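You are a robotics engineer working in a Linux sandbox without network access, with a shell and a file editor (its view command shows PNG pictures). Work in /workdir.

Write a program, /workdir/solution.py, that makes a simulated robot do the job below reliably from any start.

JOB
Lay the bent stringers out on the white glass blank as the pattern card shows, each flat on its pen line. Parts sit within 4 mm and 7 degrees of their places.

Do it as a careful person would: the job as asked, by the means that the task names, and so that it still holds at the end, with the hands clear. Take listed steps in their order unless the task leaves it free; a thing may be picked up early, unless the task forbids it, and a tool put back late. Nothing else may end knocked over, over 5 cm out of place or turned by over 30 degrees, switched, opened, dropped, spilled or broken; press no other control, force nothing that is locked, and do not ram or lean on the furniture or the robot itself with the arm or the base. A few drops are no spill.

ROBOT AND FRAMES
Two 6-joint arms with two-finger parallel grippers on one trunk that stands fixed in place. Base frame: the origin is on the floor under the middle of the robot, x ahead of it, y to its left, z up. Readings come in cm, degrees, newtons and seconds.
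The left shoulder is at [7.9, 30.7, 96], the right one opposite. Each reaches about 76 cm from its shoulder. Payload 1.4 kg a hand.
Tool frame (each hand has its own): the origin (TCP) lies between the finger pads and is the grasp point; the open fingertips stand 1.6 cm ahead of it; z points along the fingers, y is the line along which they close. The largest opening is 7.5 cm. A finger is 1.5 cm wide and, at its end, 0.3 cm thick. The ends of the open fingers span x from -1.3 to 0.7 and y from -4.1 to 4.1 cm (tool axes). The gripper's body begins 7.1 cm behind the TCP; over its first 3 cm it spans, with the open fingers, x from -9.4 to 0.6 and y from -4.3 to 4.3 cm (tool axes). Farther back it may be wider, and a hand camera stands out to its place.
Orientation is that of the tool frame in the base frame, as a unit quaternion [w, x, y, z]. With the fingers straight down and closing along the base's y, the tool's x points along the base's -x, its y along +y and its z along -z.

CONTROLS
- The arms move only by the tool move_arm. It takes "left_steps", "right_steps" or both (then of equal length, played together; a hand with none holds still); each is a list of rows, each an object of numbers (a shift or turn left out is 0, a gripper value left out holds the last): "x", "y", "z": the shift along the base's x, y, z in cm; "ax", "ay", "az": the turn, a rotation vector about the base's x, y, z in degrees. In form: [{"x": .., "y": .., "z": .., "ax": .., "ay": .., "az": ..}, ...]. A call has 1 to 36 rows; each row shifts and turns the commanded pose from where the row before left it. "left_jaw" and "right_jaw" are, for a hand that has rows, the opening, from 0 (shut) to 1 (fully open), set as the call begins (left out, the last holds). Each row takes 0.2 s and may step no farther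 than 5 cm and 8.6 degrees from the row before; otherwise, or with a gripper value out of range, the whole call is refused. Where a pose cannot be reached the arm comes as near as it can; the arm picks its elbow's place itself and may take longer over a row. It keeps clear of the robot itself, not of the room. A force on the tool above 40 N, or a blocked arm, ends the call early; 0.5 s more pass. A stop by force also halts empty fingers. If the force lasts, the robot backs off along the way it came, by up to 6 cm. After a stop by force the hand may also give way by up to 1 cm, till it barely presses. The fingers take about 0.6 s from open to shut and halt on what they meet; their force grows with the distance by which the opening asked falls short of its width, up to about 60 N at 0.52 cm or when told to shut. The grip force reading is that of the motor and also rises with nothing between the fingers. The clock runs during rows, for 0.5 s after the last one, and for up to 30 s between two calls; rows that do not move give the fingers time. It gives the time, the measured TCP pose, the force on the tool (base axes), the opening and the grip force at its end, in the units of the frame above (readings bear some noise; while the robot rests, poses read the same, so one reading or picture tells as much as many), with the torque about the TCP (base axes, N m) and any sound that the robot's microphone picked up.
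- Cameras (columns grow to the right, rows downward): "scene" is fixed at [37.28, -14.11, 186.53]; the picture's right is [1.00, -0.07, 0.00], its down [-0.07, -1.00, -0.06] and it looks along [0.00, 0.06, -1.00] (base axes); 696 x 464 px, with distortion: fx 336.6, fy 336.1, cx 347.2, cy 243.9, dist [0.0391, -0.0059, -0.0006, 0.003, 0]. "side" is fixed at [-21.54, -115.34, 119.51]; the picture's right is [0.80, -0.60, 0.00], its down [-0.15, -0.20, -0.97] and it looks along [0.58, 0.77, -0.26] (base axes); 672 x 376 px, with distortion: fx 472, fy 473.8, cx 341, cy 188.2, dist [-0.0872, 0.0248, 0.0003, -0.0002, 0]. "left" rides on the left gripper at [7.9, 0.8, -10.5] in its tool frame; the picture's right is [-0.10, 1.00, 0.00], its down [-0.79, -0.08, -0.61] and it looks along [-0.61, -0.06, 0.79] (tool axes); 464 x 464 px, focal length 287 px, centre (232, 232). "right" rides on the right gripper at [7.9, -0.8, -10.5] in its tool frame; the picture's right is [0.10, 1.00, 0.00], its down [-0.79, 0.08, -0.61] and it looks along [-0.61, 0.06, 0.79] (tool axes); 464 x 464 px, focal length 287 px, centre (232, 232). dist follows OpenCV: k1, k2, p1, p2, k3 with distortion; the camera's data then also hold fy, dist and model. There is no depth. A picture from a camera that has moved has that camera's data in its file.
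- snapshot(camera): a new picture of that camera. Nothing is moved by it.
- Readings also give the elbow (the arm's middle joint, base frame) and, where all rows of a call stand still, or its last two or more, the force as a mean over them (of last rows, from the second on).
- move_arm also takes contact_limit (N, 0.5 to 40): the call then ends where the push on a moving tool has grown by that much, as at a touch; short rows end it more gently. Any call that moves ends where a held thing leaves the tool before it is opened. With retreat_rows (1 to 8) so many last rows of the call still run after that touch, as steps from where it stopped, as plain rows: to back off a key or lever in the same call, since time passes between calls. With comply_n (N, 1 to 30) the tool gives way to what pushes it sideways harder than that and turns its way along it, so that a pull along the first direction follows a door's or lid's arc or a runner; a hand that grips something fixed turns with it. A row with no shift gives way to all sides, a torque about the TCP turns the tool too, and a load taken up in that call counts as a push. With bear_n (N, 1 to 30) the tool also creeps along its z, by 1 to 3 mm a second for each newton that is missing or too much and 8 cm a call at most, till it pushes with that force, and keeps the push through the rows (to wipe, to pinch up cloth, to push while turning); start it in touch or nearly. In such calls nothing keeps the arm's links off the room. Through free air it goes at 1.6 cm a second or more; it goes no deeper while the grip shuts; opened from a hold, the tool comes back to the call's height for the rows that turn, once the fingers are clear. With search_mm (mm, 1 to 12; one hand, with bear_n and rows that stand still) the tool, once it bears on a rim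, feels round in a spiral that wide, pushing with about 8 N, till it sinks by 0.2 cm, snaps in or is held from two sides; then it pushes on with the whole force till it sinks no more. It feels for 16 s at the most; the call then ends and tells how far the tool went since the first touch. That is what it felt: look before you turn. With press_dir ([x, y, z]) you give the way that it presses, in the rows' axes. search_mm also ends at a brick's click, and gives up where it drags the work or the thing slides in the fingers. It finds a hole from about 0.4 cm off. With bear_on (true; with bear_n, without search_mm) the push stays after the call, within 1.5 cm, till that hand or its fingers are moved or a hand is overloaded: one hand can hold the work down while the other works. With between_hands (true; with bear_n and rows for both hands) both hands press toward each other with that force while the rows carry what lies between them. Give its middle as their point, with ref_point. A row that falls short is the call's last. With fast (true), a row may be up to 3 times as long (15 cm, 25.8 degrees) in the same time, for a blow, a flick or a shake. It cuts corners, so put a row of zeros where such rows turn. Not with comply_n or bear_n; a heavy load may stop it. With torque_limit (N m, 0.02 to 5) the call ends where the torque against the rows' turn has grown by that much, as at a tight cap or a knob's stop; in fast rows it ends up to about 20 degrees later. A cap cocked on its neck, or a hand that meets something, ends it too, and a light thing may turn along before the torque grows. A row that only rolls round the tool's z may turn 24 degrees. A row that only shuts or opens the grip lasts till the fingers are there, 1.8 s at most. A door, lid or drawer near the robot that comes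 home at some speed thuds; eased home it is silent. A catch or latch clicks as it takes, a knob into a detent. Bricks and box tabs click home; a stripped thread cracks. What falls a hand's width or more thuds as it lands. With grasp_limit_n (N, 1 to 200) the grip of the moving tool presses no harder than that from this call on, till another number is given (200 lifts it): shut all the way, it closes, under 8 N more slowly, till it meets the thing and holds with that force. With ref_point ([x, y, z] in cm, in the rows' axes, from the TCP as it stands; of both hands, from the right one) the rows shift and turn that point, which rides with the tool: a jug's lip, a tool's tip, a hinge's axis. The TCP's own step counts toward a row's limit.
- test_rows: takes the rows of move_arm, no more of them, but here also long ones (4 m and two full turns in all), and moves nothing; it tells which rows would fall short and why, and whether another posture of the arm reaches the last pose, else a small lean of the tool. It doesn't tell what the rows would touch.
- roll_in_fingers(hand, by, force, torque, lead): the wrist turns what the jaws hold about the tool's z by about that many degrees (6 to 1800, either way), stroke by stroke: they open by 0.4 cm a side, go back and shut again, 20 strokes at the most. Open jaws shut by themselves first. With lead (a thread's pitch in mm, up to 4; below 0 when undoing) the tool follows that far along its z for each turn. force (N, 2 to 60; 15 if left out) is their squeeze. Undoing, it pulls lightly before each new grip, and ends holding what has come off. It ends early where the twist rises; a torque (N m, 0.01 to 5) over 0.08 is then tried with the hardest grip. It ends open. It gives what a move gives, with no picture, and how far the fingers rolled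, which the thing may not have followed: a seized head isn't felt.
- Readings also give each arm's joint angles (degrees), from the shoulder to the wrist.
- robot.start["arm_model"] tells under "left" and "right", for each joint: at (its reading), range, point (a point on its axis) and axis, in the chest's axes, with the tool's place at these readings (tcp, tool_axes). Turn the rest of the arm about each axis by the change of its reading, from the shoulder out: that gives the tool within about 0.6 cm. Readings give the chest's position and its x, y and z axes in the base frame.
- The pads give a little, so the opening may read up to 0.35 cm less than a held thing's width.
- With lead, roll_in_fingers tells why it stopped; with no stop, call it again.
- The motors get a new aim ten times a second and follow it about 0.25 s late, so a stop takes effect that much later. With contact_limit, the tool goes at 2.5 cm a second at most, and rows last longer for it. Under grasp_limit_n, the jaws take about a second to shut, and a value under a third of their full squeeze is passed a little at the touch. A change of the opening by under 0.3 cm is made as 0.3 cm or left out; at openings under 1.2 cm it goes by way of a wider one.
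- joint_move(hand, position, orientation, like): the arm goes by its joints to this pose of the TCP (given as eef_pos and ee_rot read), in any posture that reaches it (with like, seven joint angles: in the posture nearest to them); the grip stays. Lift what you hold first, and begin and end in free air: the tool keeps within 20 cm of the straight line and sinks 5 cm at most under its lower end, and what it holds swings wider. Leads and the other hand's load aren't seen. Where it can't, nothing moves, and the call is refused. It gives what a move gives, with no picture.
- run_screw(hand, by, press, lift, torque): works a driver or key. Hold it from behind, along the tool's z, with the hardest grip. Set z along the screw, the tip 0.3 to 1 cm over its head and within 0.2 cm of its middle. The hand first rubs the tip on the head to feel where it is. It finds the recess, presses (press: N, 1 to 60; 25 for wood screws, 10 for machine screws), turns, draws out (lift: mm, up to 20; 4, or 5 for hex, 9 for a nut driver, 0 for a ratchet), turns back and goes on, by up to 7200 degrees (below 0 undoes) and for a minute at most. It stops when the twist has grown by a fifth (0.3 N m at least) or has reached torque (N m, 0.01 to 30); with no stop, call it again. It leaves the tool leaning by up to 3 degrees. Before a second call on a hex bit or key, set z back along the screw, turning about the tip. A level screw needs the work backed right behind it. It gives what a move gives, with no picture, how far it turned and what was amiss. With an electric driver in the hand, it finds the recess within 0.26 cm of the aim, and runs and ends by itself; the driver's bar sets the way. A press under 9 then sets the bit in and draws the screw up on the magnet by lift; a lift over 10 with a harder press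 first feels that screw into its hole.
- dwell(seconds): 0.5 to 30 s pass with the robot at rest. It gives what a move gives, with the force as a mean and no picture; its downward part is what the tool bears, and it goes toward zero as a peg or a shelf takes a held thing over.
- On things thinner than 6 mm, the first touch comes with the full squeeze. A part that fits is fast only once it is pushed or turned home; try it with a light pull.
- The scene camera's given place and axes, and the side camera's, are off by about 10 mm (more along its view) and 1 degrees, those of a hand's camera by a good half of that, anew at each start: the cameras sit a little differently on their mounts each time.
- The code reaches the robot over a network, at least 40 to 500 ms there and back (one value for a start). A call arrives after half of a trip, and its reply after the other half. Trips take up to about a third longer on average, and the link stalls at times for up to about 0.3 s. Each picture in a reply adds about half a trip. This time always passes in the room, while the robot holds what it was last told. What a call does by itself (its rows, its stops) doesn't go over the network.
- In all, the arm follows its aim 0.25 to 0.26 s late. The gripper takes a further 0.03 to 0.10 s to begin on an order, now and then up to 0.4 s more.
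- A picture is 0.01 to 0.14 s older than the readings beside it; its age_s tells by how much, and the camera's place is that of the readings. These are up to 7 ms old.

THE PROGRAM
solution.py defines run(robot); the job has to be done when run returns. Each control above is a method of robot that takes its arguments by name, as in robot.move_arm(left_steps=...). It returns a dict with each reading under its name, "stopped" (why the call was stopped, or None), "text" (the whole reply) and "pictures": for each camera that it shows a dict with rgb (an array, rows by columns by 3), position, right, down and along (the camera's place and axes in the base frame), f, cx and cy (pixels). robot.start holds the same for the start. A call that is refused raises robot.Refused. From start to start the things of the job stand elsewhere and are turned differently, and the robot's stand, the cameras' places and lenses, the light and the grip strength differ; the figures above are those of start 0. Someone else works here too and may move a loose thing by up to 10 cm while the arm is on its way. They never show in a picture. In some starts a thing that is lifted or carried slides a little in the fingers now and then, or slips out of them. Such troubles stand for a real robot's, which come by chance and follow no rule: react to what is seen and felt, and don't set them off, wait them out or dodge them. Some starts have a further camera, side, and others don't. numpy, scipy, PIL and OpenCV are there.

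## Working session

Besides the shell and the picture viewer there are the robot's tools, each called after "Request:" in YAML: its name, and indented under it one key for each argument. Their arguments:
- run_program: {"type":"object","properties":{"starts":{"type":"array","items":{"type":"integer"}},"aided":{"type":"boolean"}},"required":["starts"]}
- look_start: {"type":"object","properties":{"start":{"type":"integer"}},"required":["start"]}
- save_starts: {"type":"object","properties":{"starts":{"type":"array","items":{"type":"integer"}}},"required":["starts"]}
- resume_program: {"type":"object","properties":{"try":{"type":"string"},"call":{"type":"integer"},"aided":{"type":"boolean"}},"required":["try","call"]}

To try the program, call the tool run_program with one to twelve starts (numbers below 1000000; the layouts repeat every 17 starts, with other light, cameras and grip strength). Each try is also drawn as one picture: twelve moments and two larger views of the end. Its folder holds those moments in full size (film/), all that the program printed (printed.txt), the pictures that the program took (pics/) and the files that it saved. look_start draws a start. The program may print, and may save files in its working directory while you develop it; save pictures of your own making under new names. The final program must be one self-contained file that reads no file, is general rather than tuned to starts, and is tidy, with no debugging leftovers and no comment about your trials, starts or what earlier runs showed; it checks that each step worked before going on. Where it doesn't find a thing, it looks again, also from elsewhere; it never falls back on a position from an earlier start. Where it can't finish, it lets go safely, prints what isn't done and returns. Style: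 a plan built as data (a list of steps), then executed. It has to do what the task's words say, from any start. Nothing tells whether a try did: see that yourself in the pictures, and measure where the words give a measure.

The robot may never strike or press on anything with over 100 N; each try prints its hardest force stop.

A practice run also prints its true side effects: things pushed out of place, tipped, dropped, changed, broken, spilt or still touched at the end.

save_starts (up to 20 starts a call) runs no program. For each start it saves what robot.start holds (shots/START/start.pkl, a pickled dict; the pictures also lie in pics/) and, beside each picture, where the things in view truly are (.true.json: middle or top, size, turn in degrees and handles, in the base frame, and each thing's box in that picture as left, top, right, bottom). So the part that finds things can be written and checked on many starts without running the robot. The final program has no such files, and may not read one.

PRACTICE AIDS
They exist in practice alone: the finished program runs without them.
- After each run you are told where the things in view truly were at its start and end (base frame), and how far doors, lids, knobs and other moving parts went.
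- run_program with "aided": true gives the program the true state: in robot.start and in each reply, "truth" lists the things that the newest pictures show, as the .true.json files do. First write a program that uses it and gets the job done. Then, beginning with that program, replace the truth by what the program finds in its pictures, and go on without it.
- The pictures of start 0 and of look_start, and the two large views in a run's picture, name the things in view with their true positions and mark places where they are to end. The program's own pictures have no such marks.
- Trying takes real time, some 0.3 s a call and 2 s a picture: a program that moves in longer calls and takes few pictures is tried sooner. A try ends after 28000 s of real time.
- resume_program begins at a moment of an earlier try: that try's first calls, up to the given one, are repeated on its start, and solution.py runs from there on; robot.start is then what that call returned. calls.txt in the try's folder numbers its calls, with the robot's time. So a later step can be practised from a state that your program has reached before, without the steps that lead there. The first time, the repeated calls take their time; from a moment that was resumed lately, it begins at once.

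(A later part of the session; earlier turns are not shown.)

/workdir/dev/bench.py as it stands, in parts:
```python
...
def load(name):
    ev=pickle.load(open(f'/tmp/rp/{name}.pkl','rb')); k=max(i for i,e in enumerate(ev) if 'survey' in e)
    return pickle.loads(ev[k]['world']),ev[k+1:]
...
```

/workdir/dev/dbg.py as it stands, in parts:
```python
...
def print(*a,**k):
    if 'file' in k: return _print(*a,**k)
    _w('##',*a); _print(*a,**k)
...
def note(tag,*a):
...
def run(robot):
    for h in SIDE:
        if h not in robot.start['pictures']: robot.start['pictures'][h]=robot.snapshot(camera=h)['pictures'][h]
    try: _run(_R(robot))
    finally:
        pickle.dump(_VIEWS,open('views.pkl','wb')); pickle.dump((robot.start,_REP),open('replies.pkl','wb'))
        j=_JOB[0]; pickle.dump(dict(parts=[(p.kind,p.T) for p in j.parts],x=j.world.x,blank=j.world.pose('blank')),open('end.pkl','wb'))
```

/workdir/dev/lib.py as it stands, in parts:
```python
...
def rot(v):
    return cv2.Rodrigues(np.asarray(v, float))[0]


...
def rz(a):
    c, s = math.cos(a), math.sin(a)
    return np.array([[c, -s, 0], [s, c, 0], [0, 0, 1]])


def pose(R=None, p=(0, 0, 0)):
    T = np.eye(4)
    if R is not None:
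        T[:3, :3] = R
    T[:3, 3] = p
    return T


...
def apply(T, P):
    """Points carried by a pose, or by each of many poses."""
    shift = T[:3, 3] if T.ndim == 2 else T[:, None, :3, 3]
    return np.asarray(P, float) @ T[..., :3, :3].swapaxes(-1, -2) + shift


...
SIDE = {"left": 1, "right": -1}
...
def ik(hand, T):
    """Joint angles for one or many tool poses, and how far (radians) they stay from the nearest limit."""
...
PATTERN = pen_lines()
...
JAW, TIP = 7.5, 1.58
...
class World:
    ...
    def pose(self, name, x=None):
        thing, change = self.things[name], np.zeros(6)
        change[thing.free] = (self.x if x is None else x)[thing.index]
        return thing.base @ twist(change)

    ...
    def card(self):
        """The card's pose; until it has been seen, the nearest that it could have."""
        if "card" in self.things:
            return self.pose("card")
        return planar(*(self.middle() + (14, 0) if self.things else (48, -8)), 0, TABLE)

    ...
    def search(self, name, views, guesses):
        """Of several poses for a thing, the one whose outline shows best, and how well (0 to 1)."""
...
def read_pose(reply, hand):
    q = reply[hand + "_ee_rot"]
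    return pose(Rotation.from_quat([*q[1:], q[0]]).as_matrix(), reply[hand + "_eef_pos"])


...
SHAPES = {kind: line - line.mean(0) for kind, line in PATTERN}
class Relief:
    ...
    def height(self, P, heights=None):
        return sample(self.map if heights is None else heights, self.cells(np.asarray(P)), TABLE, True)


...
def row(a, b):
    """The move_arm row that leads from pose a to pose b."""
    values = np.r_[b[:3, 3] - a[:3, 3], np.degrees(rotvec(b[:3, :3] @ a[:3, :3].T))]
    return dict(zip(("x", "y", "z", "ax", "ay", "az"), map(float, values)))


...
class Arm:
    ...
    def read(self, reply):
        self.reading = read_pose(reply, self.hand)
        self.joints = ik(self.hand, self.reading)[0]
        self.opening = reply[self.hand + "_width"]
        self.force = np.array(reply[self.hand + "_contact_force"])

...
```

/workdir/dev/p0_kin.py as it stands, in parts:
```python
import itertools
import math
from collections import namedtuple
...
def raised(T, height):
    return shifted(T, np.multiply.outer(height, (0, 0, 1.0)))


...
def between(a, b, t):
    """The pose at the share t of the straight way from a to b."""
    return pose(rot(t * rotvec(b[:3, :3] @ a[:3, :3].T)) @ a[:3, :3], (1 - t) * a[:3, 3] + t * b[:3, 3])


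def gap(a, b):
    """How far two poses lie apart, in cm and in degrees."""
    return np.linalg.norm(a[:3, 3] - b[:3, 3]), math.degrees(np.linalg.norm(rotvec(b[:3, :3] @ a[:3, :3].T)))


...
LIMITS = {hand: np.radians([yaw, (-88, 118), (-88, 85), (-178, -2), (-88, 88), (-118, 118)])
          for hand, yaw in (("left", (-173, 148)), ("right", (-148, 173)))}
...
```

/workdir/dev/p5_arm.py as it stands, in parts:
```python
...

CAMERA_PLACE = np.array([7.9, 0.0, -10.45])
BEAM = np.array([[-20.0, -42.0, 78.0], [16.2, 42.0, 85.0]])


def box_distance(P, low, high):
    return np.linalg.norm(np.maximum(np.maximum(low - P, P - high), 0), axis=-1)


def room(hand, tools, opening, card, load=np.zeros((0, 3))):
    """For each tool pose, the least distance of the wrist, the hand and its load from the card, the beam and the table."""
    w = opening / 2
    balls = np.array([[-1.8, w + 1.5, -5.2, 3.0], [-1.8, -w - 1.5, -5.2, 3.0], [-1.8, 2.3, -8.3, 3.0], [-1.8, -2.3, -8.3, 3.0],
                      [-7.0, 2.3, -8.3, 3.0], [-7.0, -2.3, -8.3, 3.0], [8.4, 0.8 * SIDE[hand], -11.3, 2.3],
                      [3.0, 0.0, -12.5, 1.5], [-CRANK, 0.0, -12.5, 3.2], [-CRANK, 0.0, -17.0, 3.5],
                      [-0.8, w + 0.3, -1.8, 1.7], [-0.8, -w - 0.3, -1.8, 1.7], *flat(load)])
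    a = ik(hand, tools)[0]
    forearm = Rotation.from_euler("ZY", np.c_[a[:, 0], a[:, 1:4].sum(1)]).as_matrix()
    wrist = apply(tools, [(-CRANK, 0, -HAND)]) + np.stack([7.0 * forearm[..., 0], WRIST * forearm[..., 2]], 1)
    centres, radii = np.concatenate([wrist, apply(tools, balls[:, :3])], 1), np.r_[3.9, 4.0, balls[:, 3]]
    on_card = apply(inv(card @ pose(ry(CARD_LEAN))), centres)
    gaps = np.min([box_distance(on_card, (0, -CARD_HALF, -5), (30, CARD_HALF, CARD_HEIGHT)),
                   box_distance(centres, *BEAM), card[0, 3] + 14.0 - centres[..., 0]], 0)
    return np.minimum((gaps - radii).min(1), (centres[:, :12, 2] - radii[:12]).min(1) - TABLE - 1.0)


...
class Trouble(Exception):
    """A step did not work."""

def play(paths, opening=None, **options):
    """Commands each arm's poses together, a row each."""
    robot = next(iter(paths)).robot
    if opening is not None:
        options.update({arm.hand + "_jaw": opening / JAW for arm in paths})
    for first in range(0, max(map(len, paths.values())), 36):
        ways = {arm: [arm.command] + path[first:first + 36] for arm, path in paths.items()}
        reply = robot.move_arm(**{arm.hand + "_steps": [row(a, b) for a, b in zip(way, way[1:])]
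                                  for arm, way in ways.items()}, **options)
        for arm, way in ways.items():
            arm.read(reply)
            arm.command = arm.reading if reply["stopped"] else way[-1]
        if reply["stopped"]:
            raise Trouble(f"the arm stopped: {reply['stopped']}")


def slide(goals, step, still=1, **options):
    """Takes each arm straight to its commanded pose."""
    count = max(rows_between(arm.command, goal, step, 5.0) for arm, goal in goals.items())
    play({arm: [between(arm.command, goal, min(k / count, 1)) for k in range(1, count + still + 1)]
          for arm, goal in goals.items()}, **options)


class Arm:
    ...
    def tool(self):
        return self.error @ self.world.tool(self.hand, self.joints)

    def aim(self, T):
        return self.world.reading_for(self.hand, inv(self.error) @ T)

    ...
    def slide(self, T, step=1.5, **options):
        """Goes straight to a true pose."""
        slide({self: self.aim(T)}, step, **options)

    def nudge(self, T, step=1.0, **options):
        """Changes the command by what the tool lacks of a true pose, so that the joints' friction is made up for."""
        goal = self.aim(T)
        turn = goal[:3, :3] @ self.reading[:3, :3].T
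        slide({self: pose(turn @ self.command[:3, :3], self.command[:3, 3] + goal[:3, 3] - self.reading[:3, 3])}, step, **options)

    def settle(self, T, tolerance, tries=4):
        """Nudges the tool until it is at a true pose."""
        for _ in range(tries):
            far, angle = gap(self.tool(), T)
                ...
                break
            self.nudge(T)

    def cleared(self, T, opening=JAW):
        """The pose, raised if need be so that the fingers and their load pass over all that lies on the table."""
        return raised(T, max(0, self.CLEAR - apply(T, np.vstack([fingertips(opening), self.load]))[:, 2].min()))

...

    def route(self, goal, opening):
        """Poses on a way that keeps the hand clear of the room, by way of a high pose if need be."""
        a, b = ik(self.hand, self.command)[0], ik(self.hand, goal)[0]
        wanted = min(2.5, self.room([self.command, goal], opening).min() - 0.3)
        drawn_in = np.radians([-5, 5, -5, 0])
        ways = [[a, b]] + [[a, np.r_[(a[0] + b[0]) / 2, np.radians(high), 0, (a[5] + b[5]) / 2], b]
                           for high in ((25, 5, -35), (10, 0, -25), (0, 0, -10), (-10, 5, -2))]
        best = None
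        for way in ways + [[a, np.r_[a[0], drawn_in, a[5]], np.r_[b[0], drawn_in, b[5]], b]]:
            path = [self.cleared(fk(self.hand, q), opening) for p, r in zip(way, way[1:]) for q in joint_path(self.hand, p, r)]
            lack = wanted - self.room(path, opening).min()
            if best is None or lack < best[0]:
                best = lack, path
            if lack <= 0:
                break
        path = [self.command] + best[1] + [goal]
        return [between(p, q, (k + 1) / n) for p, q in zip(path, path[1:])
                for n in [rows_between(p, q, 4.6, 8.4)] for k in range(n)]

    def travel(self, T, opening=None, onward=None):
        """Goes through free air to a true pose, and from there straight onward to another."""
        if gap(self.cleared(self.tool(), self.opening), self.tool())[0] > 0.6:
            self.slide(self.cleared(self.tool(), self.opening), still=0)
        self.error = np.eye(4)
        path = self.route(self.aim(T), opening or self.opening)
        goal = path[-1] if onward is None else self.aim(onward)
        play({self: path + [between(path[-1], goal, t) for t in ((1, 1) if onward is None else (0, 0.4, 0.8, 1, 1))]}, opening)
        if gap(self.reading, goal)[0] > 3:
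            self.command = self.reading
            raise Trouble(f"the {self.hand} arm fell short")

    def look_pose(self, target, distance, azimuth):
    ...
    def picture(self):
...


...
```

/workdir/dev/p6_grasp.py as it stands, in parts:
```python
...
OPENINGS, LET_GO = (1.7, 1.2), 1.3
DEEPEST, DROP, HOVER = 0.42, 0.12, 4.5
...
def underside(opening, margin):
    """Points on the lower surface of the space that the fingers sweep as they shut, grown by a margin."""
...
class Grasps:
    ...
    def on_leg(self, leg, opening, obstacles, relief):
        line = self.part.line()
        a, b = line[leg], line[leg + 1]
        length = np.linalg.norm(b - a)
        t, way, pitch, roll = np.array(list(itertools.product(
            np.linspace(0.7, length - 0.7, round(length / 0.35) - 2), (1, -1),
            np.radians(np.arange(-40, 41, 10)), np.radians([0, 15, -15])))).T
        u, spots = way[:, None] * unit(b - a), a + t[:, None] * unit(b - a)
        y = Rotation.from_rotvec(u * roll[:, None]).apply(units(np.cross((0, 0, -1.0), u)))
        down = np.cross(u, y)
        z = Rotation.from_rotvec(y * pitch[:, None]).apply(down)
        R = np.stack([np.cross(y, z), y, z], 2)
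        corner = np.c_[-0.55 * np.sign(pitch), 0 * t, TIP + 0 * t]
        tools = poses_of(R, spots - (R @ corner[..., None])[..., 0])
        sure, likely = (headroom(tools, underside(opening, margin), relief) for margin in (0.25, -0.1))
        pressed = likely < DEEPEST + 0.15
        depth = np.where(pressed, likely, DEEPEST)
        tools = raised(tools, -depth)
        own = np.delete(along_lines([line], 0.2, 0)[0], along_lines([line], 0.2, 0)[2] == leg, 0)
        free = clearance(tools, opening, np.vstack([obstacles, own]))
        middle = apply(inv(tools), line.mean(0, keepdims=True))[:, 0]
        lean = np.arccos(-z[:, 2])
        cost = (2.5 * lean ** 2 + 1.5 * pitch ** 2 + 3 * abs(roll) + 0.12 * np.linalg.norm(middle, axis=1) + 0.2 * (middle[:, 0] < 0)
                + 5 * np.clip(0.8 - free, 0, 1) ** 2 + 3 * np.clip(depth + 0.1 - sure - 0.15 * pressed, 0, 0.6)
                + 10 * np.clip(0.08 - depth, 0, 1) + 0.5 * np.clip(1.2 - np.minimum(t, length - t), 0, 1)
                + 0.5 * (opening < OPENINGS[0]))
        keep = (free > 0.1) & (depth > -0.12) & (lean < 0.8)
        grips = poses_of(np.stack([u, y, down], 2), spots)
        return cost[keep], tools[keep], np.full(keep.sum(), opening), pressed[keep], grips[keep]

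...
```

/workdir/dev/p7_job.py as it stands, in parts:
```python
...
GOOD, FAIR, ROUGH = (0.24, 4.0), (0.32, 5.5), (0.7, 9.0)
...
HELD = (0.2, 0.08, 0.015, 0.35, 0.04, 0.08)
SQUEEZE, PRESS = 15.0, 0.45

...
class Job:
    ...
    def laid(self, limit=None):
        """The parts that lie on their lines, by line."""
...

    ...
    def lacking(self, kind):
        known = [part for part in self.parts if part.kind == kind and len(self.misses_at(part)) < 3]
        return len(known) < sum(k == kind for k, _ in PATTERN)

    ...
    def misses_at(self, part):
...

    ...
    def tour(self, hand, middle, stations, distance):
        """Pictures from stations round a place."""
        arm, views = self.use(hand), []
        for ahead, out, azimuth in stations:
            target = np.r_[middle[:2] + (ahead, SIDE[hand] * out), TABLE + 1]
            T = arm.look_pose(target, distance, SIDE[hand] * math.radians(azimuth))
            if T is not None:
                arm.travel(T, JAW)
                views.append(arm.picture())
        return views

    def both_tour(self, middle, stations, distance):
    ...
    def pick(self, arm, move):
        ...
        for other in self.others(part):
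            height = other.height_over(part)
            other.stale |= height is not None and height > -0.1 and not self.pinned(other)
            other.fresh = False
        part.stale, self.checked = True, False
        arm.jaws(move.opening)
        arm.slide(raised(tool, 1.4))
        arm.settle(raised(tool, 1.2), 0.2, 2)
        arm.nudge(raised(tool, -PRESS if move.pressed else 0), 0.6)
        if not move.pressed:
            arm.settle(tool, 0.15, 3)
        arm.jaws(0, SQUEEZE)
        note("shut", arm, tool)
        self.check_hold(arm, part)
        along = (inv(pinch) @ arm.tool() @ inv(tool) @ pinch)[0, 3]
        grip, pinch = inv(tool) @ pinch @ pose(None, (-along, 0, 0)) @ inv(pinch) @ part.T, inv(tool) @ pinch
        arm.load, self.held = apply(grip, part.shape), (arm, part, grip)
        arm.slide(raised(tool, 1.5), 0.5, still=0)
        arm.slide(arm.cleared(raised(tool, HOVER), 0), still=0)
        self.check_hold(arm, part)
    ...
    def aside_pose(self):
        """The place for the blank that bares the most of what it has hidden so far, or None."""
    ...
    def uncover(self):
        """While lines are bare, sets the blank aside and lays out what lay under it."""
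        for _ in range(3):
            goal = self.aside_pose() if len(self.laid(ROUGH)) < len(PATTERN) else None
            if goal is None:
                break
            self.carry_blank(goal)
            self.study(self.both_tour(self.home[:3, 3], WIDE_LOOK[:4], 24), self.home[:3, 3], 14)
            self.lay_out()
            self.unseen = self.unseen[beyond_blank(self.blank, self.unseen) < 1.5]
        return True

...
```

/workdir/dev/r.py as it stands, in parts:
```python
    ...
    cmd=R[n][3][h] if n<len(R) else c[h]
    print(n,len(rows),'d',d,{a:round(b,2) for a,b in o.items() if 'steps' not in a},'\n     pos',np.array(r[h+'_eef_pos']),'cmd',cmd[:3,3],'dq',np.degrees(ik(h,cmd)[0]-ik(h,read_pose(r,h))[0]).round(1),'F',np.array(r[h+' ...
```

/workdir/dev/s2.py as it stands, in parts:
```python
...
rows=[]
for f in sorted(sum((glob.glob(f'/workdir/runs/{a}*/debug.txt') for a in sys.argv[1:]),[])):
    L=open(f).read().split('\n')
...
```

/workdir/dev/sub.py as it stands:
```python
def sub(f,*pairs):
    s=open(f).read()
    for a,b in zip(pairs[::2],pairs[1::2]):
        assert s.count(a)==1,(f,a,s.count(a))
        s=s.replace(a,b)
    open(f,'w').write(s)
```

```bash
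cd /workdir/dev; cat > s3.py <<'E'
import re,glob,sys,pickle; from lib import *
np.set_printoptions(precision=2,suppress=True,linewidth=200)
rows=[]
for f in sorted(sum((glob.glob(f'/workdir/runs/{a}*/debug.txt') for a in sys.argv[1:]),[])):
    L=open(f).read().split('\n'); st,R=pickle.load(open(f.replace('debug.txt','replies.pkl'),'rb'))
    for a,b in zip(L,L[1:]):
        m=re.search(r'PICK v\d+ (\w+) \[(.*?)\] ->(\w+) (\w+) cost ([\d.]+) open ([\d.]+) pr True',a)
        n=re.search(r'\[(\d+)\]   shut w ([\d.]+) off \[(.*?)\] F',b)
        if m and n:
            h=m[4]; k=int(n[1])-1; p=np.array(m[2].split(),float); r=np.hypot(p[0]-6,p[1]-30*SIDE[h])
            z=lambda i:R[i][2][h+'_eef_pos'][2]; F=lambda i:R[i][2][h+'_contact_force'][2]; c=lambda i:R[i+1][3][h][2,3]
            rows.append((r,float(n[2]),F(k-2),F(k-1),F(k),c(k-2)-z(k-2),c(k-1)-z(k-1),z(k-2)-z(k-1),c(k-2)-c(k-1),float(n[3].split()[2])))
A=np.array(sorted(rows)); print('r w Fhover Fpress Fshut lagH lagP moved cmd off'); print(A[:45]); print(A[45::6])
E
python s3.py 018 019
```

```text
r w Fhover Fpress Fshut lagH lagP moved cmd off
[[16.46  0.22  0.6  15.9  16.9  -0.12 -0.76  0.92  1.55 -0.01]
 [19.66  0.22  1.3  18.7  15.5  -0.14 -0.58  1.16  1.6   0.05]
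 [19.76  0.22  1.8  26.7  25.1  -0.39 -0.81  1.26  1.67  0.08]
 [21.97  0.22  2.4  16.8  16.3  -0.18 -0.53  1.39  1.74  0.09]
 [25.91  0.22  0.9  15.5  17.4  -0.1  -0.45  1.26  1.61  0.09]
 [27.35  0.22  1.   12.4  12.1  -0.09 -0.46  1.22  1.59  0.08]
 [27.37  1.26  0.5  27.5  27.1  -0.08 -0.39  1.33  1.64  0.03]
 [27.39  0.21  1.2  22.   21.3   0.17 -0.27  1.11  1.56 -0.02]
 [27.39  1.35  2.5  29.2  29.6  -0.11 -0.42  1.36  1.67  0.12]
 [27.52  0.    1.5  33.4  31.4   0.06 -1.16  0.59  1.81 -0.74]
 [27.52  0.    1.6  28.5  27.1   0.06 -0.91  0.83  1.8  -0.54]
 [27.71  0.22  1.4  11.2  10.3  -0.25 -0.61  1.3   1.66  0.13]
 [28.15  0.2   0.1  26.7  25.6   0.11 -0.39  1.1   1.6  -0.09]
 [28.28  0.22 -0.6   9.6  10.8   0.15 -0.28  1.08  1.5   0.08]
 [28.48  0.19  2.6  17.4  15.6  -0.19 -0.61  1.21  1.63  0.03]
 [28.53  0.19  1.4  15.4  13.1   0.17 -0.23  1.3   1.69  0.1 ]
 [28.65  0.22  2.1  12.6  16.2   0.01 -0.54  1.07  1.62 -0.07]
 [28.65  1.48  2.3  24.8  25.6  -0.11 -0.6   1.12  1.62 -0.04]
 [28.74  1.22  3.1  24.9  25.1  -0.11 -0.4   1.32  1.61  0.12]
 [28.76  0.9   1.3  22.6  24.9  -0.04 -0.54  1.23  1.73 -0.03]
 [29.45  0.2   0.5  24.6  23.5  -0.06 -0.53  1.12  1.59 -0.02]
 [31.68  0.2   2.1  15.6  15.8  -0.07 -0.56  1.12  1.61 -0.05]
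 [31.72  0.21  1.7  15.   12.9   0.01 -0.28  1.27  1.55  0.17]
 [31.94  0.19  1.3  17.1  17.8   0.29 -0.34  1.05  1.67 -0.16]
 [32.09  0.22  1.6  19.4  21.6  -0.34 -0.67  1.34  1.67  0.13]
 [32.35  0.19  1.2  22.   19.   -0.15 -0.64  1.16  1.65 -0.03]
 [32.36  0.2   1.5  16.8  17.8  -0.02 -0.43  1.17  1.58  0.01]
 [32.66  0.19  1.   11.8  11.7   0.2  -0.18  1.27  1.65  0.1 ]
 [33.13  0.22  1.8  24.   22.3  -0.2  -0.69  1.19  1.68 -0.04]
 [33.16  0.21  2.8   5.    2.3   0.36  0.29  1.42  1.49  0.45]
 [33.29  0.19  0.9  11.2  11.6   0.05 -0.29  1.46  1.81  0.13]
 [33.45  0.21  2.1   9.6  12.6   0.31  0.03  1.26  1.54  0.19]
 [34.38  0.2   1.4   9.1   7.6   0.15 -0.12  1.28  1.55  0.22]
 [34.51  0.19  1.7  14.6  18.8  -0.29 -0.66  1.3   1.67  0.06]
 [34.51  0.21  0.6   9.6   7.9  -0.   -0.34  1.26  1.6   0.14]
 [34.63  0.2   2.1  16.1  16.4  -0.1  -0.51  1.23  1.65  0.03]
 [34.69  0.21 -1.4   6.    7.5   0.1  -0.37  1.05  1.52 -0.07]
 [34.96  0.2   1.3  12.6  14.3  -0.11 -0.48  1.16  1.53  0.07]
 [35.08  0.22  2.4  14.5  14.2  -0.21 -0.63  1.22  1.64  0.07]
 [35.15  0.19  0.   11.7   8.3   0.18 -0.18  1.33  1.68  0.08]
 [35.99  0.19  1.5  12.4  12.7  -0.24 -0.58  1.34  1.68  0.1 ]
 [36.27  0.21  1.4  10.3  11.    0.07 -0.24  1.38  1.69  0.13]
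 [36.3   0.21  1.9   8.9   8.4  -0.   -0.35  1.26  1.61  0.08]
 [36.47  0.19  0.8   8.3   9.   -0.11 -0.47  1.2   1.56  0.11]
 [36.62  0.21  1.6  10.9  11.7  -0.1  -0.36  1.43  1.69  0.18]]
[[36.72  0.2   1.5  12.2  12.7  -0.09 -0.5   1.15  1.56  0.05]
 [38.21  0.22  1.6  13.4  14.   -0.2  -0.56  1.29  1.66  0.07]
 [41.31  0.18 -0.3   2.    5.4   0.38 -0.07  0.97  1.42  0.06]
 [42.1   0.2   0.7   8.    7.5  -0.23 -0.54  1.29  1.61  0.14]
 [42.71  0.21  0.8   8.8   8.   -0.21 -0.57  1.38  1.74  0.08]
 [43.03  0.21  1.3  15.7  11.4   0.   -0.4   1.37  1.77  0.17]
 [43.67  0.    1.    8.7   6.8  -0.2  -0.52  1.31  1.63  0.16]
 [44.65  0.21  1.9   8.9  11.2   0.03 -0.25  1.41  1.68  0.17]
 [45.36  0.18  1.2   7.7   7.7  -0.16 -0.49  1.25  1.58  0.13]
 [46.3   0.19  0.3   7.3   3.1   0.12 -0.21  1.4   1.73  0.14]
 [46.96  0.21  0.6  10.6   9.5  -0.15 -0.53  1.3   1.68  0.13]
 [47.49  0.2   1.    7.9   0.9  -0.15 -0.51  1.24  1.6   0.41]
 [47.91  0.21 -0.4  10.8   9.   -0.2  -0.56  1.29  1.65  0.05]
 [48.71  0.19  0.9   6.    6.6  -0.24 -0.52  1.19  1.48  0.16]
 [49.07  0.19  0.3   6.5   5.9   0.12 -0.26  1.2   1.58  0.09]
 [49.62  0.6   0.5   1.8   1.9  -0.13 -0.35  1.33  1.55  0.42]
 [50.4   0.    1.1   6.    7.   -0.04 -0.36  1.32  1.64  0.08]
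 [51.    0.19  0.6   7.    5.8  -0.1  -0.34  1.38  1.62  0.25]
 [51.34  0.21  0.9   5.6   7.3  -0.17 -0.5   1.27  1.6   0.12]
 [51.88  0.19  1.1   5.2   8.2  -0.25 -0.49  1.45  1.69  0.24]
 [52.82  0.21  1.1   6.7   7.8  -0.14 -0.45  1.41  1.72  0.09]
 [53.94  0.21  0.8   7.9   7.1   0.24 -0.09  1.28  1.61  0.08]
 [55.65  0.22  2.5  11.2   7.   -0.07 -0.5   1.3   1.74  0.19]
 [58.21  0.21  3.3   9.6   7.5   0.02 -0.19  1.44  1.66  0.3 ]
 [61.28  0.    1.4   8.8   5.3  -0.02 -0.47  1.17  1.62  0.13]]
```

```bash
cd /workdir/dev; grep -n "fell short" ../runs/01[89]*/debug.txt ../runs/02*/debug.txt | cut -c1-120; cat > s4.py <<'E'
import re,glob,sys,pickle; from lib import *
np.set_printoptions(precision=1,suppress=True,linewidth=200)
for f in sorted(glob.glob('/workdir/runs/01[89]*/debug.txt')):
    st,R=pickle.load(open(f.replace('debug.txt','replies.pkl'),'rb'))
    for m in re.finditer(r'\[(\d+)\] ## Trouble: the (\w+) arm fell short',open(f).read()):
        k,h=int(m[1])-1,m[2]; print(f[14:26],k,h)
        for i in range(k-2,min(k+3,len(R)-1)):
            n,o,r,c=R[i]
            if n!='move_arm' or h+'_steps' not in o: continue
            T=c[h]
            for s in o[h+'_steps']: T=pose(rot(np.radians([s['ax'],s['ay'],s['az']]))@T[:3,:3],T[:3,3]+(s['x'],s['y'],s['z']))
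            print('  ',i,len(o[h+'_steps']),'goal',T[:3,3],np.degrees(ik(h,T)[0]),'got',np.array(r[h+'_eef_pos']),np.array(r[h+'_joint angles']),r['stopped'])
E
python s4.py
```

```text
../runs/019_start25/debug.txt:90:[396] ## Trouble: the right arm fell short
../runs/019_start25/debug.txt:117:[553] ## Trouble: the right arm fell short
../runs/019_start25/debug.txt:143:[701] ## Trouble: the right arm fell short
../runs/019_start27/debug.txt:206:[665] ## Trouble: the right arm fell short
../runs/019_start32/debug.txt:4:[18] ## Trouble: the left arm fell short
../runs/019_start32/debug.txt:5:[33] ## Trouble: the left arm fell short
../runs/019_start32/debug.txt:8:[95] ## Trouble: the right arm fell short
019_start25/ 395 right
   393 17 goal [ 33.3 -48.6  86.3] [-27.3  14.4  25.7 -41.3   0.9 104.8] got [ 33.3 -48.5  86.2] [ -27.    14.7    0.   115.7   48.7   89.5 -104.1] None
   395 25 goal [ 18.4 -34.8  89.5] [-36.3 -24.1  53.  -29.7   0.9 -46.2] got [ 19.5 -38.   89.5] [-33.8 -14.    0.  136.2  56.7  89.1   7.3] None
   396 16 goal [ 32.5 -10.9  86.3] [ 31.   23.5  13.2 -37.8   0.9 -33.5] got [ 32.2 -10.9  86.5] [ 31.   23.1   0.  103.3  52.8  88.6  34.1] None
019_start25/ 552 right
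   550 17 goal [ 33.3 -48.6  86.3] [-27.3  14.4  25.7 -41.3   0.9 104.7] got [ 32.8 -48.5  86. ] [ -27.    14.9    0.   115.8   49.5   90.2 -104. ] None
   552 25 goal [ 18.4 -34.8  89.5] [-36.3 -24.1  53.  -29.7   0.9 -46.3] got [ 19.3 -38.4  89.7] [-34.8 -13.4   0.  135.6  57.1  88.4   1.9] None
   553 16 goal [ 32.5 -10.9  86.3] [ 31.   23.5  13.2 -37.8   0.9 -33.5] got [ 32.2 -10.7  86.5] [ 31.   23.1   0.  103.5  52.4  88.1  34. ] None
019_start25/ 700 right
   698 17 goal [ 33.3 -48.6  86.3] [-27.3  14.5  25.7 -41.3   0.8 104.7] got [ 32.9 -48.5  86.2] [ -27.    15.1    0.   115.3   49.8   90.2 -103.9] None
   700 25 goal [ 18.4 -34.8  89.5] [-36.3 -24.1  53.  -29.7   0.9 -46.3] got [ 19.2 -38.2  89.6] [-34.8 -14.2   0.  136.2  57.   88.5   4.6] None
   701 16 goal [ 32.5 -10.9  86.3] [ 31.   23.5  13.1 -37.8   0.9 -33.5] got [ 32.4 -10.8  86.5] [ 30.7  23.2   0.  103.2  52.6  87.9  33.6] None
019_start27/ 664 right
   662 2 goal [39.5  6.  82.8] [ 46.4  77.3 -75.5  -3.3   9.1  27.6] got [39.4  6.3 82.4] [ 46.5  75.6   0.   18.7  83.9  80.5 -27.1] None
   664 29 goal [ 21.2 -45.5  96. ] [-45.8  -0.2  19.8 -17.5   0.5   0.7] got [40.7  4.7 83.1] [ 44.1  75.8   0.   16.7  86.   80.4 -27.2] None
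   665 28 goal [ 21.2 -45.5  96. ] [-45.8  -0.2  19.8 -17.5   0.5   0.7] got [ 21.  -45.5  96. ] [-46.5   0.5   0.  109.4  73.4  88.8  -1.4] None
019_start32/ 17 left
   15 20 goal [16.4 19.2 88. ] [-30.6 -20.5  54.3 -33.4  -0.   65.6] got [16.3 19.3 88.1] [ 30.7 -20.4   0.  144.1  57.2  90.3  64.9] None
   17 12 goal [24.2 30.4 88. ] [ -4.7  -6.1  43.7 -37.2   0.  -25.3] got [20.1 24.8 88.4] [ 16.3 -12.5   0.  138.2  55.2  90.5  15. ] None
   18 20 goal [ 24.7 -19.5  87.4] [-66.2  52.6 -37.1 -30.9   4.1  64.7] got [ 24.8 -19.7  87.6] [66.2 52.1  0.  53.5 57.8 93.7 63.2] None
019_start32/ 32 left
   30 20 goal [16.4 19.2 88. ] [-30.6 -20.5  54.3 -33.4  -0.   65.6] got [16.4 19.2 88.2] [ 30.5 -20.5   0.  144.   56.7  89.8  63.9] None
   32 12 goal [24.2 30.4 88. ] [ -4.7  -6.1  43.7 -37.2   0.  -25.3] got [20.2 24.7 88.2] [ 16.1 -12.8   0.  138.7  54.5  90.   14.7] None
   33 20 goal [ 24.7 -19.5  87.4] [-66.2  52.6 -37.1 -30.9   4.1  64.7] got [ 24.9 -19.7  87.6] [66.1 52.6  0.  52.5 58.5 93.7 63. ] None
019_start32/ 94 right
   92 10 goal [ 37.6 -20.4  91.7] [ 20.1  22.7   1.6 -24.3  -0.   24.9] got [ 38.8 -23.   91.8] [ 16.   22.7   0.   91.4  65.4  89.8 -31.7] None
   94 11 goal [ 28.1 -18.9  81. ] [ 20.2  16.2  38.3 -54.1   1.4 -33.1] got [ 29.2 -21.8  80.9] [ 14.8  17.1   0.  127.2  36.8  89.1  24. ] None
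   95 4 goal [ 28.1 -18.9  81. ] [ 20.2  16.2  38.3 -54.1   1.4 -33.1] got [ 28.1 -18.9  80.8] [ 19.8  16.4   0.  128.5  35.7  88.3  32.9] None
```

```bash
cd /workdir/dev; cat > s5.py <<'E'
import pickle; from lib import *
for run,ks in (('019_start25',(394,395,396)),('019_start27',(663,664,665)),('019_start32',(16,17,18,91,92,93,94))):
    st,R=pickle.load(open(f'/workdir/runs/{run}/replies.pkl','rb'))
    for k in ks:
        n,o,r,c=R[k]; print(run,k,n,[len(v) for q,v in o.items() if 'steps' in q],round(r['clock']-R[k-1][2]['clock'],1),{q:v for q,v in r.items() if not q.startswith(('left','right','chest','pictures','clock'))})
E
python s5.py; sed -n '17,19p' ../runs/019_start32/calls.txt | cut -c1-300; ls ../runs/019_start32
```

```text
17 36.3 s snapshot
18 38.1 s move_arm
19 42.7 s move_arm
calls.txt
debug.txt
end.pkl
film
film.png
pics
printed.txt
replies.pkl
solution.py
views.pklTraceback (most recent call last):
  File "/workdir/dev/s5.py", line 5, in <module>
    n,o,r,c=R[k]; print(run,k,n,[len(v) for q,v in o.items() if 'steps' in q],round(r['clock']-R[k-1][2]['clock'],1),{q:v for q,v in r.items() if not q.startswith(('left','right','chest','pictures','clock'))})
                                                                                    ~^^^^^^^^^
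KeyError: 'clock'
```

```bash
cd /workdir/dev; cat > s5.py <<'E'
import pickle; from lib import *
for run,ks in (('019_start25',(394,395,396)),('019_start27',(663,664,665)),('019_start32',(16,17,18,91,92,93,94))):
    st,R=pickle.load(open(f'/workdir/runs/{run}/replies.pkl','rb')); L=open(f'/workdir/runs/{run}/calls.txt').read().split('\n')
    for k in ks:
        n,o,r,c=R[k]; print(run,k,n,[len(v) for q,v in o.items() if 'steps' in q],L[k],{q:v for q,v in r.items() if not q.startswith(('left','right','chest','pictures','clock'))})
E
python s5.py; head -3 ../runs/019_start32/calls.txt
```

```text
019_start25 394 snapshot [] 395 847.2 s snapshot {'stopped': None, 'taken': ''}
019_start25 395 move_arm [25] 396 851.6 s move_arm {'stopped': None, 'stops so far': '1, the hardest at 40 N'}
019_start25 396 move_arm [16] 397 855.8 s move_arm {'stopped': None, 'stops so far': '1, the hardest at 40 N'}
019_start27 663 snapshot [] 664 1170.6 s snapshot {'stopped': None, 'taken': ''}
019_start27 664 move_arm [29] 665 1172.2 s move_arm {'stopped': None, 'stops so far': '9, the hardest at 42 N'}
019_start27 665 move_arm [28] 666 1178.6 s move_arm {'stopped': None, 'stops so far': '9, the hardest at 42 N'}
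019_start32 16 snapshot [] 17 36.3 s snapshot {'stopped': None, 'taken': ''}
019_start32 17 move_arm [12] 18 38.1 s move_arm {'stopped': None}
019_start32 18 move_arm [20] 19 42.7 s move_arm {'stopped': None}
019_start32 91 snapshot [] 92 168.8 s snapshot {'stopped': None, 'taken': ''}
019_start32 92 move_arm [10] 93 171.4 s move_arm {'stopped': None}
019_start32 93 snapshot [] 94 171.5 s snapshot {'stopped': None, 'taken': ''}
019_start32 94 move_arm [11] 95 204.4 s move_arm {'stopped': None}
1 5.4 s move_arm
2 8.0 s move_arm
3 8.1 s snapshot
```

```bash
cd /workdir/dev; cat > mk.py <<'E'
import pickle
st,R=pickle.load(open('/workdir/runs/019_start32/replies.pkl','rb'))
o=R[17][1]
open('/workdir/solution.py','w').write(f'''
def run(robot):
    o={o!r}
    print(robot.test_rows(left_steps=o["left_steps"])["text"])
    print(robot.move_arm(**o)["text"])
''')
E
python mk.py
```

```text
(no output)
```

Request:
resume_program:
  try: "019_start32"
  call: 17

```text
start 32: the program ran to its end; ended at 38 s after 2 calls; force stops 0; side effects: none; picture: runs/023_start32/film.png
truly, at the start (base frame, cm): white glass blank middle [28.6, -16.6, 74.5], turned -92.0 degrees; long corner stringer middle [19.4, 13.7, 74.7], turned -59.0 degrees; long corner stringer middle [43.2, -9.8, 74.8], turned 27.0 degrees; long corner stringer middle [26.8, -22.1, 74.9], turned -105.0 degrees; long corner stringer middle [38.4, 21.3, 75.8], turned -32.0 degrees; hook stringer middle [27.1, 6.9, 75.8], turned -77.0 degrees; hook stringer middle [34.9, 8.7, 75.8], turned -77.0 degrees; short corner stringer middle [23.8, -59.1, 75.1], turned -131.0 degrees; short corner stringer middle [20.8, -39.4, 74.1], turned -96.0 degrees; short corner stringer middle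 [44.7, -53.6, 74.1], turned 175.0 degrees; short corner stringer middle [38.9, -44.7, 75.8], turned -50.0 degrees; square loop stringer middle [32.8, -22.6, 74.9], turned -175.0 degrees; square loop stringer middle [41.6, -49.0, 75.4], turned -14.0 degrees; zigzag stringer middle [33.8, -55.9, 75.8], turned -95.0 degrees; zigzag stringer middle [38.6, -56.3, 75.8], turned -95.0 degrees; ribbed cooling slab middle [31.3, 14.9, 74.8], turned -77.0 degrees
truly, at the end (base frame, cm): white glass blank middle [28.6, -16.6, 74.5], turned -92.0 degrees; long corner stringer middle [19.4, 13.7, 74.7], turned -59.0 degrees; long corner stringer middle [43.2, -9.8, 74.8], turned 27.0 degrees; long corner stringer middle [26.8, -22.1, 74.9], turned -105.0 degrees; long corner stringer middle [38.4, 21.3, 75.8], turned -32.0 degrees; hook stringer middle [27.1, 6.9, 75.8], turned -77.0 degrees; hook stringer middle [34.9, 8.7, 75.8], turned -77.0 degrees; short corner stringer middle [23.8, -59.1, 75.1], turned -131.0 degrees; short corner stringer middle [20.8, -39.4, 74.1], turned -96.0 degrees; short corner stringer middle [44.7, -53.6, 74.1], turned 175.0 degrees; short corner stringer middle [38.9, -44.7, 75.8], turned -50.0 degrees; square loop stringer middle [32.8, -22.6, 74.9], turned -175.0 degrees; square loop stringer middle [41.6, -49.0, 75.4], turned -14.0 degrees; zigzag stringer middle [33.8, -55.9, 75.8], turned -95.0 degrees; zigzag stringer middle [38.6, -56.3, 75.8], turned -95.0 degrees; ribbed cooling slab middle [31.3, 14.9, 74.8], turned -77.0 degrees
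left hand would fall short: row 6, 7, 8, 9 (row 6: the arm would meet the robot's body; short by 1.5 cm and 7.0 degrees; another posture of the arm reaches the last pose)
clock: 38.2
left_eef_pos: [20.18, 24.81, 88.4]
left_ee_rot: [-0.007, 0.013, 1.0, 0.006]
left_contact_force: [-3.2, 0.6, -1.1]
left_torque: [0.05, 0.03, 0.07]
left_width: 7.49
left_grip_force: 0.1
left_joint angles: [16.4, -12.5, 0.0, 138.1, 55.3, 90.5, 14.9]
left_elbow: [2.5, 31.02, 121.8]
left hand out of reach, approached as far as the arm can: row 6 (row 6: the arm would meet the robot's body; short by 1.4 cm and 6.0 degrees)
right_eef_pos: [20.94, -45.88, 95.91]
right_ee_rot: [-0.005, 0.385, 0.923, 0.003]
right_contact_force: [0.5, 0.3, 0.6]
right_torque: [0.04, 0.03, 0.04]
right_width: 7.49
right_grip_force: 0.0
right_joint angles: [-46.6, -1.3, 0.0, 110.8, 71.2, 89.9, -1.3]
right_elbow: [6.99, -31.0, 122.4]
left joints allow a turn about the tool's z of: [0.0, -100.0]
chest position: [0.0, 0.01, 96.01]
chest axes: [[1.0, 0.0, 0.0], [0.0, 1.0, 0.0], [0.0, 0.0, 1.0]]
```

```bash
cd /workdir/dev; cat > s5.py <<'E'
import pickle,glob,collections; from lib import *
np.set_printoptions(precision=1,suppress=True,linewidth=200)
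keys=collections.Counter()
for f in sorted(glob.glob('/workdir/runs/0[12][892]*/replies.pkl')):
    st,R=pickle.load(open(f,'rb'))
    for i,(n,o,r,c) in enumerate(R):
        keys.update(r.keys())
        for q in r:
            if 'reach' in q:
                h=q.split()[0]; print(f[14:25],i,h,len(o[h+'_steps']),r[q][:110],np.array(r[h+'_eef_pos']),np.degrees(ik(h,read_pose(r,h))[0]).round(0))
print(keys)
E
python s5.py
```

```text
019_start25 395 right 25 row 17 (row 17: the arm would meet the robot's body; short by 0.4 cm and 4.0 degrees) [ 19.5 -38.   89.5] [-34. -14.  46. -33.   1.  -7.]
019_start25 552 right 25 row 17 (row 17: the arm would meet the robot's body; short by 0.7 cm and 7.0 degrees) [ 19.3 -38.4  89.7] [-35. -14.  46. -33.   2.  -2.]
019_start25 700 right 25 row 17 (row 17: the arm would meet the robot's body; short by 0.6 cm and 6.0 degrees) [ 19.2 -38.2  89.6] [-35. -14.  46. -33.   1.  -5.]
019_start27 664 right 29 row 1 (row 1: joint 4 at its end (1 is at the shoulder); short by 1.1 cm and 2.0 degrees) [40.7  4.7 83.1] [ 44.  76. -74.  -4.  10.  27.]
019_start32 17 left 12 row 6 (row 6: the arm would meet the robot's body; short by 1.4 cm and 6.0 degrees) [20.1 24.8 88.4] [-16. -13.  48. -35.   0.  15.]
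019_start32 32 left 12 row 6 (row 6: the arm would meet the robot's body; short by 1.6 cm and 7.0 degrees) [20.2 24.7 88.2] [-16. -13.  49. -36.  -0.  15.]
019_start32 90 right 11 row 8 (row 8: the arm would meet the robot's body; short by 2.8 cm and 3.0 degrees) [ 18.4 -24.8  88.1] [ 28. -16.  52. -34.   0.  16.]
Counter({'stopped': 8163, 'pictures': 8163, 'clock': 5791, 'left_eef_pos': 5791, 'left_ee_rot': 5791, 'left_contact_force': 5791, 'left_torque': 5791, 'left_width': 5791, 'left_grip_force': 5791, 'left_joint angles': 5791, 'left_elbow': 5791, 'right_eef_pos': 5791, 'right_ee_rot': 5791, 'right_contact_force': 5791, 'right_torque': 5791, 'right_width': 5791, 'right_grip_force': 5791, 'right_joint angles': 5791, 'right_elbow': 5791, 'chest position': 5791, 'chest axes': 5791, "right joints allow a turn about the tool's z of": 3843, 'left_mean force': 2917, 'right_mean force': 2917, 'taken': 2372, "left joints allow a turn about the tool's z of": 2247, 'stops so far': 1477, 'truth': 310, 'stopped in row 12 (left hand)': 5, 'right hand out of reach, approached as far as the arm can': 5, 'stopped in row 7 (left hand)': 5, 'stopped in row 11 (right hand)': 5, 'stopped in row 1 (right hand)': 3, 'stopped in row 8 (left hand)': 3, 'stopped in row 14 (left hand)': 2, 'stopped in row 13 (left hand)': 2, 'stopped in row 11 (left hand)': 2, 'stopped in row 12 (right hand)': 2, 'left hand out of reach, approached as far as the arm can': 2, 'stopped in row 2 (right hand)': 1, 'stopped in row 9 (left hand)': 1, 'stopped in row 10 (right hand)': 1, 'stopped in row 13 (right hand)': 1})
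```

```bash
cd /workdir/dev; cat > s5.py <<'E'
import pickle,glob,collections; from lib import *
np.set_printoptions(precision=1,suppress=True,linewidth=200)
ok=[]
for f in sorted(glob.glob('/workdir/runs/0[12][892]*/replies.pkl')):
    st,R=pickle.load(open(f,'rb'))
    for i,(n,o,r,c) in enumerate(R):
        if n!='move_arm': continue
        for h in SIDE:
            if h+'_steps' not in o: continue
            bad=any('reach' in q for q in r); T=c[h]; Ts=[]
            for s in o[h+'_steps']: T=pose(rot(np.radians([s['ax'],s['ay'],s['az']]))@T[:3,:3],T[:3,3]+(s['x'],s['y'],s['z'])); Ts.append(T)
            if bad: Ts=[read_pose(r,h)]
            elif r['stopped']: continue
            for T in Ts:
                p=apply(T,(8.4,.8*SIDE[h],-11.3))-(6,30*SIDE[h],96); a=ik(h,T)[0]; q=rz(-a[0])@p; q[1]*=SIDE[h]
                if bad: print('bad',f[14:25],i,h,q,np.hypot(*p[:2]).round(1),np.degrees(a))
                else: ok.append((np.hypot(*p[:2]),*q,*np.degrees(a),SIDE[h]))
ok=np.array(sorted(ok)); print(ok[:60:3])
E
python s5.py
```

```text
bad 019_start25 395 right [ 7.  -0.9  4.7] 7.1 [-33.9 -13.9  46.1 -33.3   1.   -7.3]
bad 019_start25 552 right [7.1 0.2 4.8] 7.1 [-34.8 -13.6  45.7 -32.9   1.7  -2. ]
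bad 019_start25 700 right [ 6.9 -0.4  4.8] 6.9 [-34.8 -14.2  46.1 -32.9   1.5  -4.7]
bad 019_start27 664 right [41.7  5.6 -2.7] 42.1 [ 44.1  76.1 -73.8  -3.7   9.6  27.2]
bad 019_start32 17 left [ 6.9 -2.5  3.8] 7.3 [-16.4 -12.6  48.2 -34.8   0.5  15.1]
bad 019_start32 32 left [ 6.9 -2.5  3.6] 7.3 [-16.  -12.8  48.7 -35.5  -0.1  14.8]
bad 019_start32 90 right [5.8 4.4 3.5] 7.2 [ 27.6 -16.3  51.6 -34.3   0.2  16.5]
[[  7.4   7.4  -0.3   3.6 -13.3 -10.9  47.2 -35.9   0.    5.    1. ]
 [  7.7   7.6  -0.6   3.7  -7.4 -10.4  46.6 -35.8   0.    6.3   1. ]
 [  8.4   8.3  -1.4   4.8 -28.9 -11.   43.6 -33.6   1.   -9.3  -1. ]
 [  8.5   7.   -4.8   3.7 -12.2 -14.2  49.6 -34.9   0.   25.6   1. ]
 [  8.6   8.6   0.9   3.4  39.5  -8.   45.3 -36.9  -0.    0.5  -1. ]
 [  8.9   8.6   2.4   4.6  33.6  -9.6  43.7 -33.7  -0.    7.2  -1. ]
 [  9.4   8.8   3.2   1.9 -17.1  -7.8  48.1 -41.7   1.6 -10.1   1. ]
 [  9.5   8.3   4.8   1.7 -16.9 -10.   50.7 -42.1   1.6 -17.6   1. ]
 [  9.5   8.3   4.8   1.7 -16.9 -10.   50.7 -42.    1.6 -17.6   1. ]
 [  9.5   8.3   4.8   1.7 -16.9 -10.   50.7 -42.    1.6 -17.6   1. ]
 [  9.5   8.3   4.8   1.7 -16.9 -10.   50.7 -42.    1.6 -17.6   1. ]
 [  9.6   8.8   3.9   1.8 -13.9  -8.1  48.9 -42.1   1.6 -13.4   1. ]
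 [  9.7   9.6  -0.9   5.  -24.7  -7.9  40.7 -33.7   1.6  -6.8  -1. ]
 [  9.7   9.6   1.5   2.1 -17.3  -5.7  45.6 -41.4   1.6  -2.5   1. ]
 [  9.8   9.6  -1.8   4.9 -23.9  -8.2  41.1 -34.    1.  -11.3  -1. ]
 [  9.9   9.4   3.    1.8 -10.9  -6.2  47.  -42.2   1.6  -9.1   1. ]
 [ 10.1   9.3  -3.9  -7.   20.4  15.6  55.2 -65.    2.7 -20.1  -1. ]
 [ 10.1   9.3  -3.9  -7.   20.4  15.6  55.2 -65.    2.7 -20.1  -1. ]
 [ 10.1   9.3  -3.9  -6.2  20.3  13.7  54.8 -62.8   2.7 -20.1  -1. ]
 [ 10.1   9.4  -3.8  -7.   20.4  16.   54.8 -64.7   2.5 -19.9  -1. ]]
```

```bash
cd /workdir/dev; ./build.sh dbg.py; mkdir -p bak/c3; cp p[0-9]_*.py dbg.py bak/c3/; cat > e1.py <<'E'
from sub import sub
sub('p5_arm.py',
'''BEAM = np.array([[-20.0, -42.0, 78.0], [16.2, 42.0, 85.0]])
''','''BEAM = np.array([[-20.0, -42.0, 78.0], [16.2, 42.0, 85.0]])
SHOULDER, SHOULDER_RADIUS = np.array([[6.0, 30.0, 85.0], [6.0, 30.0, 101.0]]), 5.0
''',
'''    """For each tool pose, the least distance of the wrist, the hand and its load from the card, the beam and the table."""''',
'''    """For each tool pose, the least distance of the wrist, hand and load from the card, the robot and the table."""''',
'''                   box_distance(centres, *BEAM), card[0, 3] + 14.0 - centres[..., 0]], 0)''',
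'''                   box_distance(centres, *BEAM), box_distance(abs(centres), *SHOULDER) - SHOULDER_RADIUS,
                   card[0, 3] + 14.0 - centres[..., 0]], 0)''',
'''def play(paths, opening=None, **options):''',
'''class FellShort(Trouble):
    """An arm could not follow its rows."""


def play(paths, opening=None, **options):''',
'''        for arm, way in ways.items():
            arm.read(reply)
            arm.command = arm.reading if reply["stopped"] else way[-1]
        if reply["stopped"]:
            raise Trouble(f"the arm stopped: {reply['stopped']}")
''','''        short = "out of reach" in reply["text"]
        for arm, way in ways.items():
            arm.read(reply)
            arm.command = arm.reading if reply["stopped"] or short else way[-1]
        if reply["stopped"]:
            raise Trouble(f"the arm stopped: {reply['stopped']}")
        if short:
            raise FellShort("the arm fell short of its pose")
''',
'''    def cleared(self, T, opening=JAW):''',
'''    def touch_down(self, T):
        """Lowers the fingertips to a true pose, and on or back till they bear lightly on the ground."""
        give = np.clip(math.dist(abs(T[:2, 3]), SHOULDER[0, :2]) ** 2 / 50000, 0.015, 0.05)
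        self.nudge(raised(T, -TOUCH * give), 0.6)
        for _ in range(4):
            if abs(self.force[2] - TOUCH) < 4.5 or self.tool()[2, 3] < T[2, 3] - 0.4:
                break
            slide({self: raised(self.command, (self.force[2] - TOUCH) * give)}, 1.0)

    def cleared(self, T, opening=JAW):''',
'''    def route(self, goal, opening):
        """Poses on a way that keeps the hand clear of the room, by way of a high pose if need be."""
        a, b = ik(self.hand, self.command)[0], ik(self.hand, goal)[0]
''','''    def route(self, goal, opening, skip):
        """Poses on a way that keeps the hand clear of the room, by way of a high pose if need be or if told to skip."""
        a, b = np.clip(ik(self.hand, self.command)[0], *(LIMITS[self.hand] + (0.06, -0.06)).T), ik(self.hand, goal)[0]
''',
'''        for way in ways + [[a, np.r_[a[0], drawn_in, a[5]], np.r_[b[0], drawn_in, b[5]], b]]:''',
'''        for way in ways[skip:] + [[a, np.r_[a[0], drawn_in, a[5]], np.r_[b[0], drawn_in, b[5]], b]]:''',
'''        path = self.route(self.aim(T), opening or self.opening)
        goal = path[-1] if onward is None else self.aim(onward)
        play({self: path + [between(path[-1], goal, t) for t in ((1, 1) if onward is None else (0, 0.4, 0.8, 1, 1))]}, opening)
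        if gap(self.reading, goal)[0] > 3:
            self.command = self.reading
            raise Trouble(f"the {self.hand} arm fell short")
''','''        ending = [between(self.aim(T), self.aim(T if onward is None else onward), t)
                  for t in ((1, 1) if onward is None else (0, 0.4, 0.8, 1, 1))]
        for skip in (0, 1, 2):
            try:
                play({self: self.route(self.aim(T), opening or self.opening, skip) + ending}, opening)
            except FellShort:
                note("short", self.hand, self.reading[:3, 3], T[:3, 3])
                continue
            if gap(self.reading, ending[-1])[0] < 3:
                return
            self.command = self.reading
        raise FellShort(f"the {self.hand} arm cannot get to its pose")
''',
'''CAMERA_PLACE = ''','''TOUCH = 9.0
CAMERA_PLACE = ''')
sub('p6_grasp.py',
'''        pressed = likely < DEEPEST + 0.15
        depth = np.where(pressed, likely, DEEPEST)
''','''        ground = relief.height(apply(tools, underside(opening, -0.1)[:54])).reshape(-1, 6, 9).max(1)
        astride = np.ptp(ground, axis=1) > 0.3
        pressed = (likely < DEEPEST + 0.15) & ~astride
        depth = np.where(pressed, likely, np.clip(likely - 0.15, np.minimum(likely, 0.08), DEEPEST))
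''',
'''                + 0.5 * (opening < OPENINGS[0]))''','''                + 0.5 * (opening < OPENINGS[0]) + 2.5 * (astride & (likely < 0.3)))''')
sub('p7_job.py',
'SQUEEZE, PRESS = 15.0, 0.45','SQUEEZE = 18.0',
'''        known = [part for part in self.parts if part.kind == kind and len(self.misses_at(part)) < 3]
''','''        known = [part for part in self.parts if part.kind == kind and part.merit > 0.7 and len(self.misses_at(part)) < 3]
''',
'''            if T is not None:
                arm.travel(T, JAW)
                views.append(arm.picture())
''','''            if T is not None:
                with contextlib.suppress(FellShort):
                    arm.travel(T, JAW)
                    views.append(arm.picture())
''',
'''        arm.nudge(raised(tool, -PRESS if move.pressed else 0), 0.6)
        if not move.pressed:
            arm.settle(tool, 0.15, 3)
''','''        if move.pressed:
            arm.touch_down(tool)
        else:
            arm.nudge(tool, 0.6)
            arm.settle(tool, 0.15, 3)
''',
'''            goal = self.aside_pose() if len(self.laid(ROUGH)) < len(PATTERN) else None
''','''            hidden = any(map(self.pinned, self.parts)) or any(map(self.lacking, SHAPES))
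            goal = self.aside_pose() if hidden and len(self.laid(ROUGH)) < len(PATTERN) else None
''')
sub('p0_kin.py','import itertools\n','import contextlib\nimport itertools\n')
E
python e1.py && ./build.sh dbg.py && python -c "import lib"; cat t41.py
```

```text
from devlib import *
from multiprocessing import Pool
def job(run):
    cv2.setNumThreads(1)
    W,V,L=world_of(run); R=Relief(W); parts,st=pickle.load(open('/tmp/p_'+run.split('/')[-1]+'.pkl','rb'))
    B=W.pose('blank'); s=run.split('start')[1]+':'; t=time.time()
    for p in parts:
        others=[q for q in parts if q is not p]; G=Grasps(p,others,R,[])
        row=[]
        for kind,line in PATTERN:
            if kind==p.kind:
                m=G.best(ways_to_lie(p,apply(B,line+(0,0,ROD))),[]); row.append('-' if m is None else f"{m.cost:.1f}")
        s+=f" {p.kind[:3]}[{'/'.join(row)}]"
    return s+f" t={time.time()-t:.1f}"
if __name__=='__main__':
    with Pool(2) as p:
        for s in p.imap(job,runs_all()): print(s,flush=True)
```

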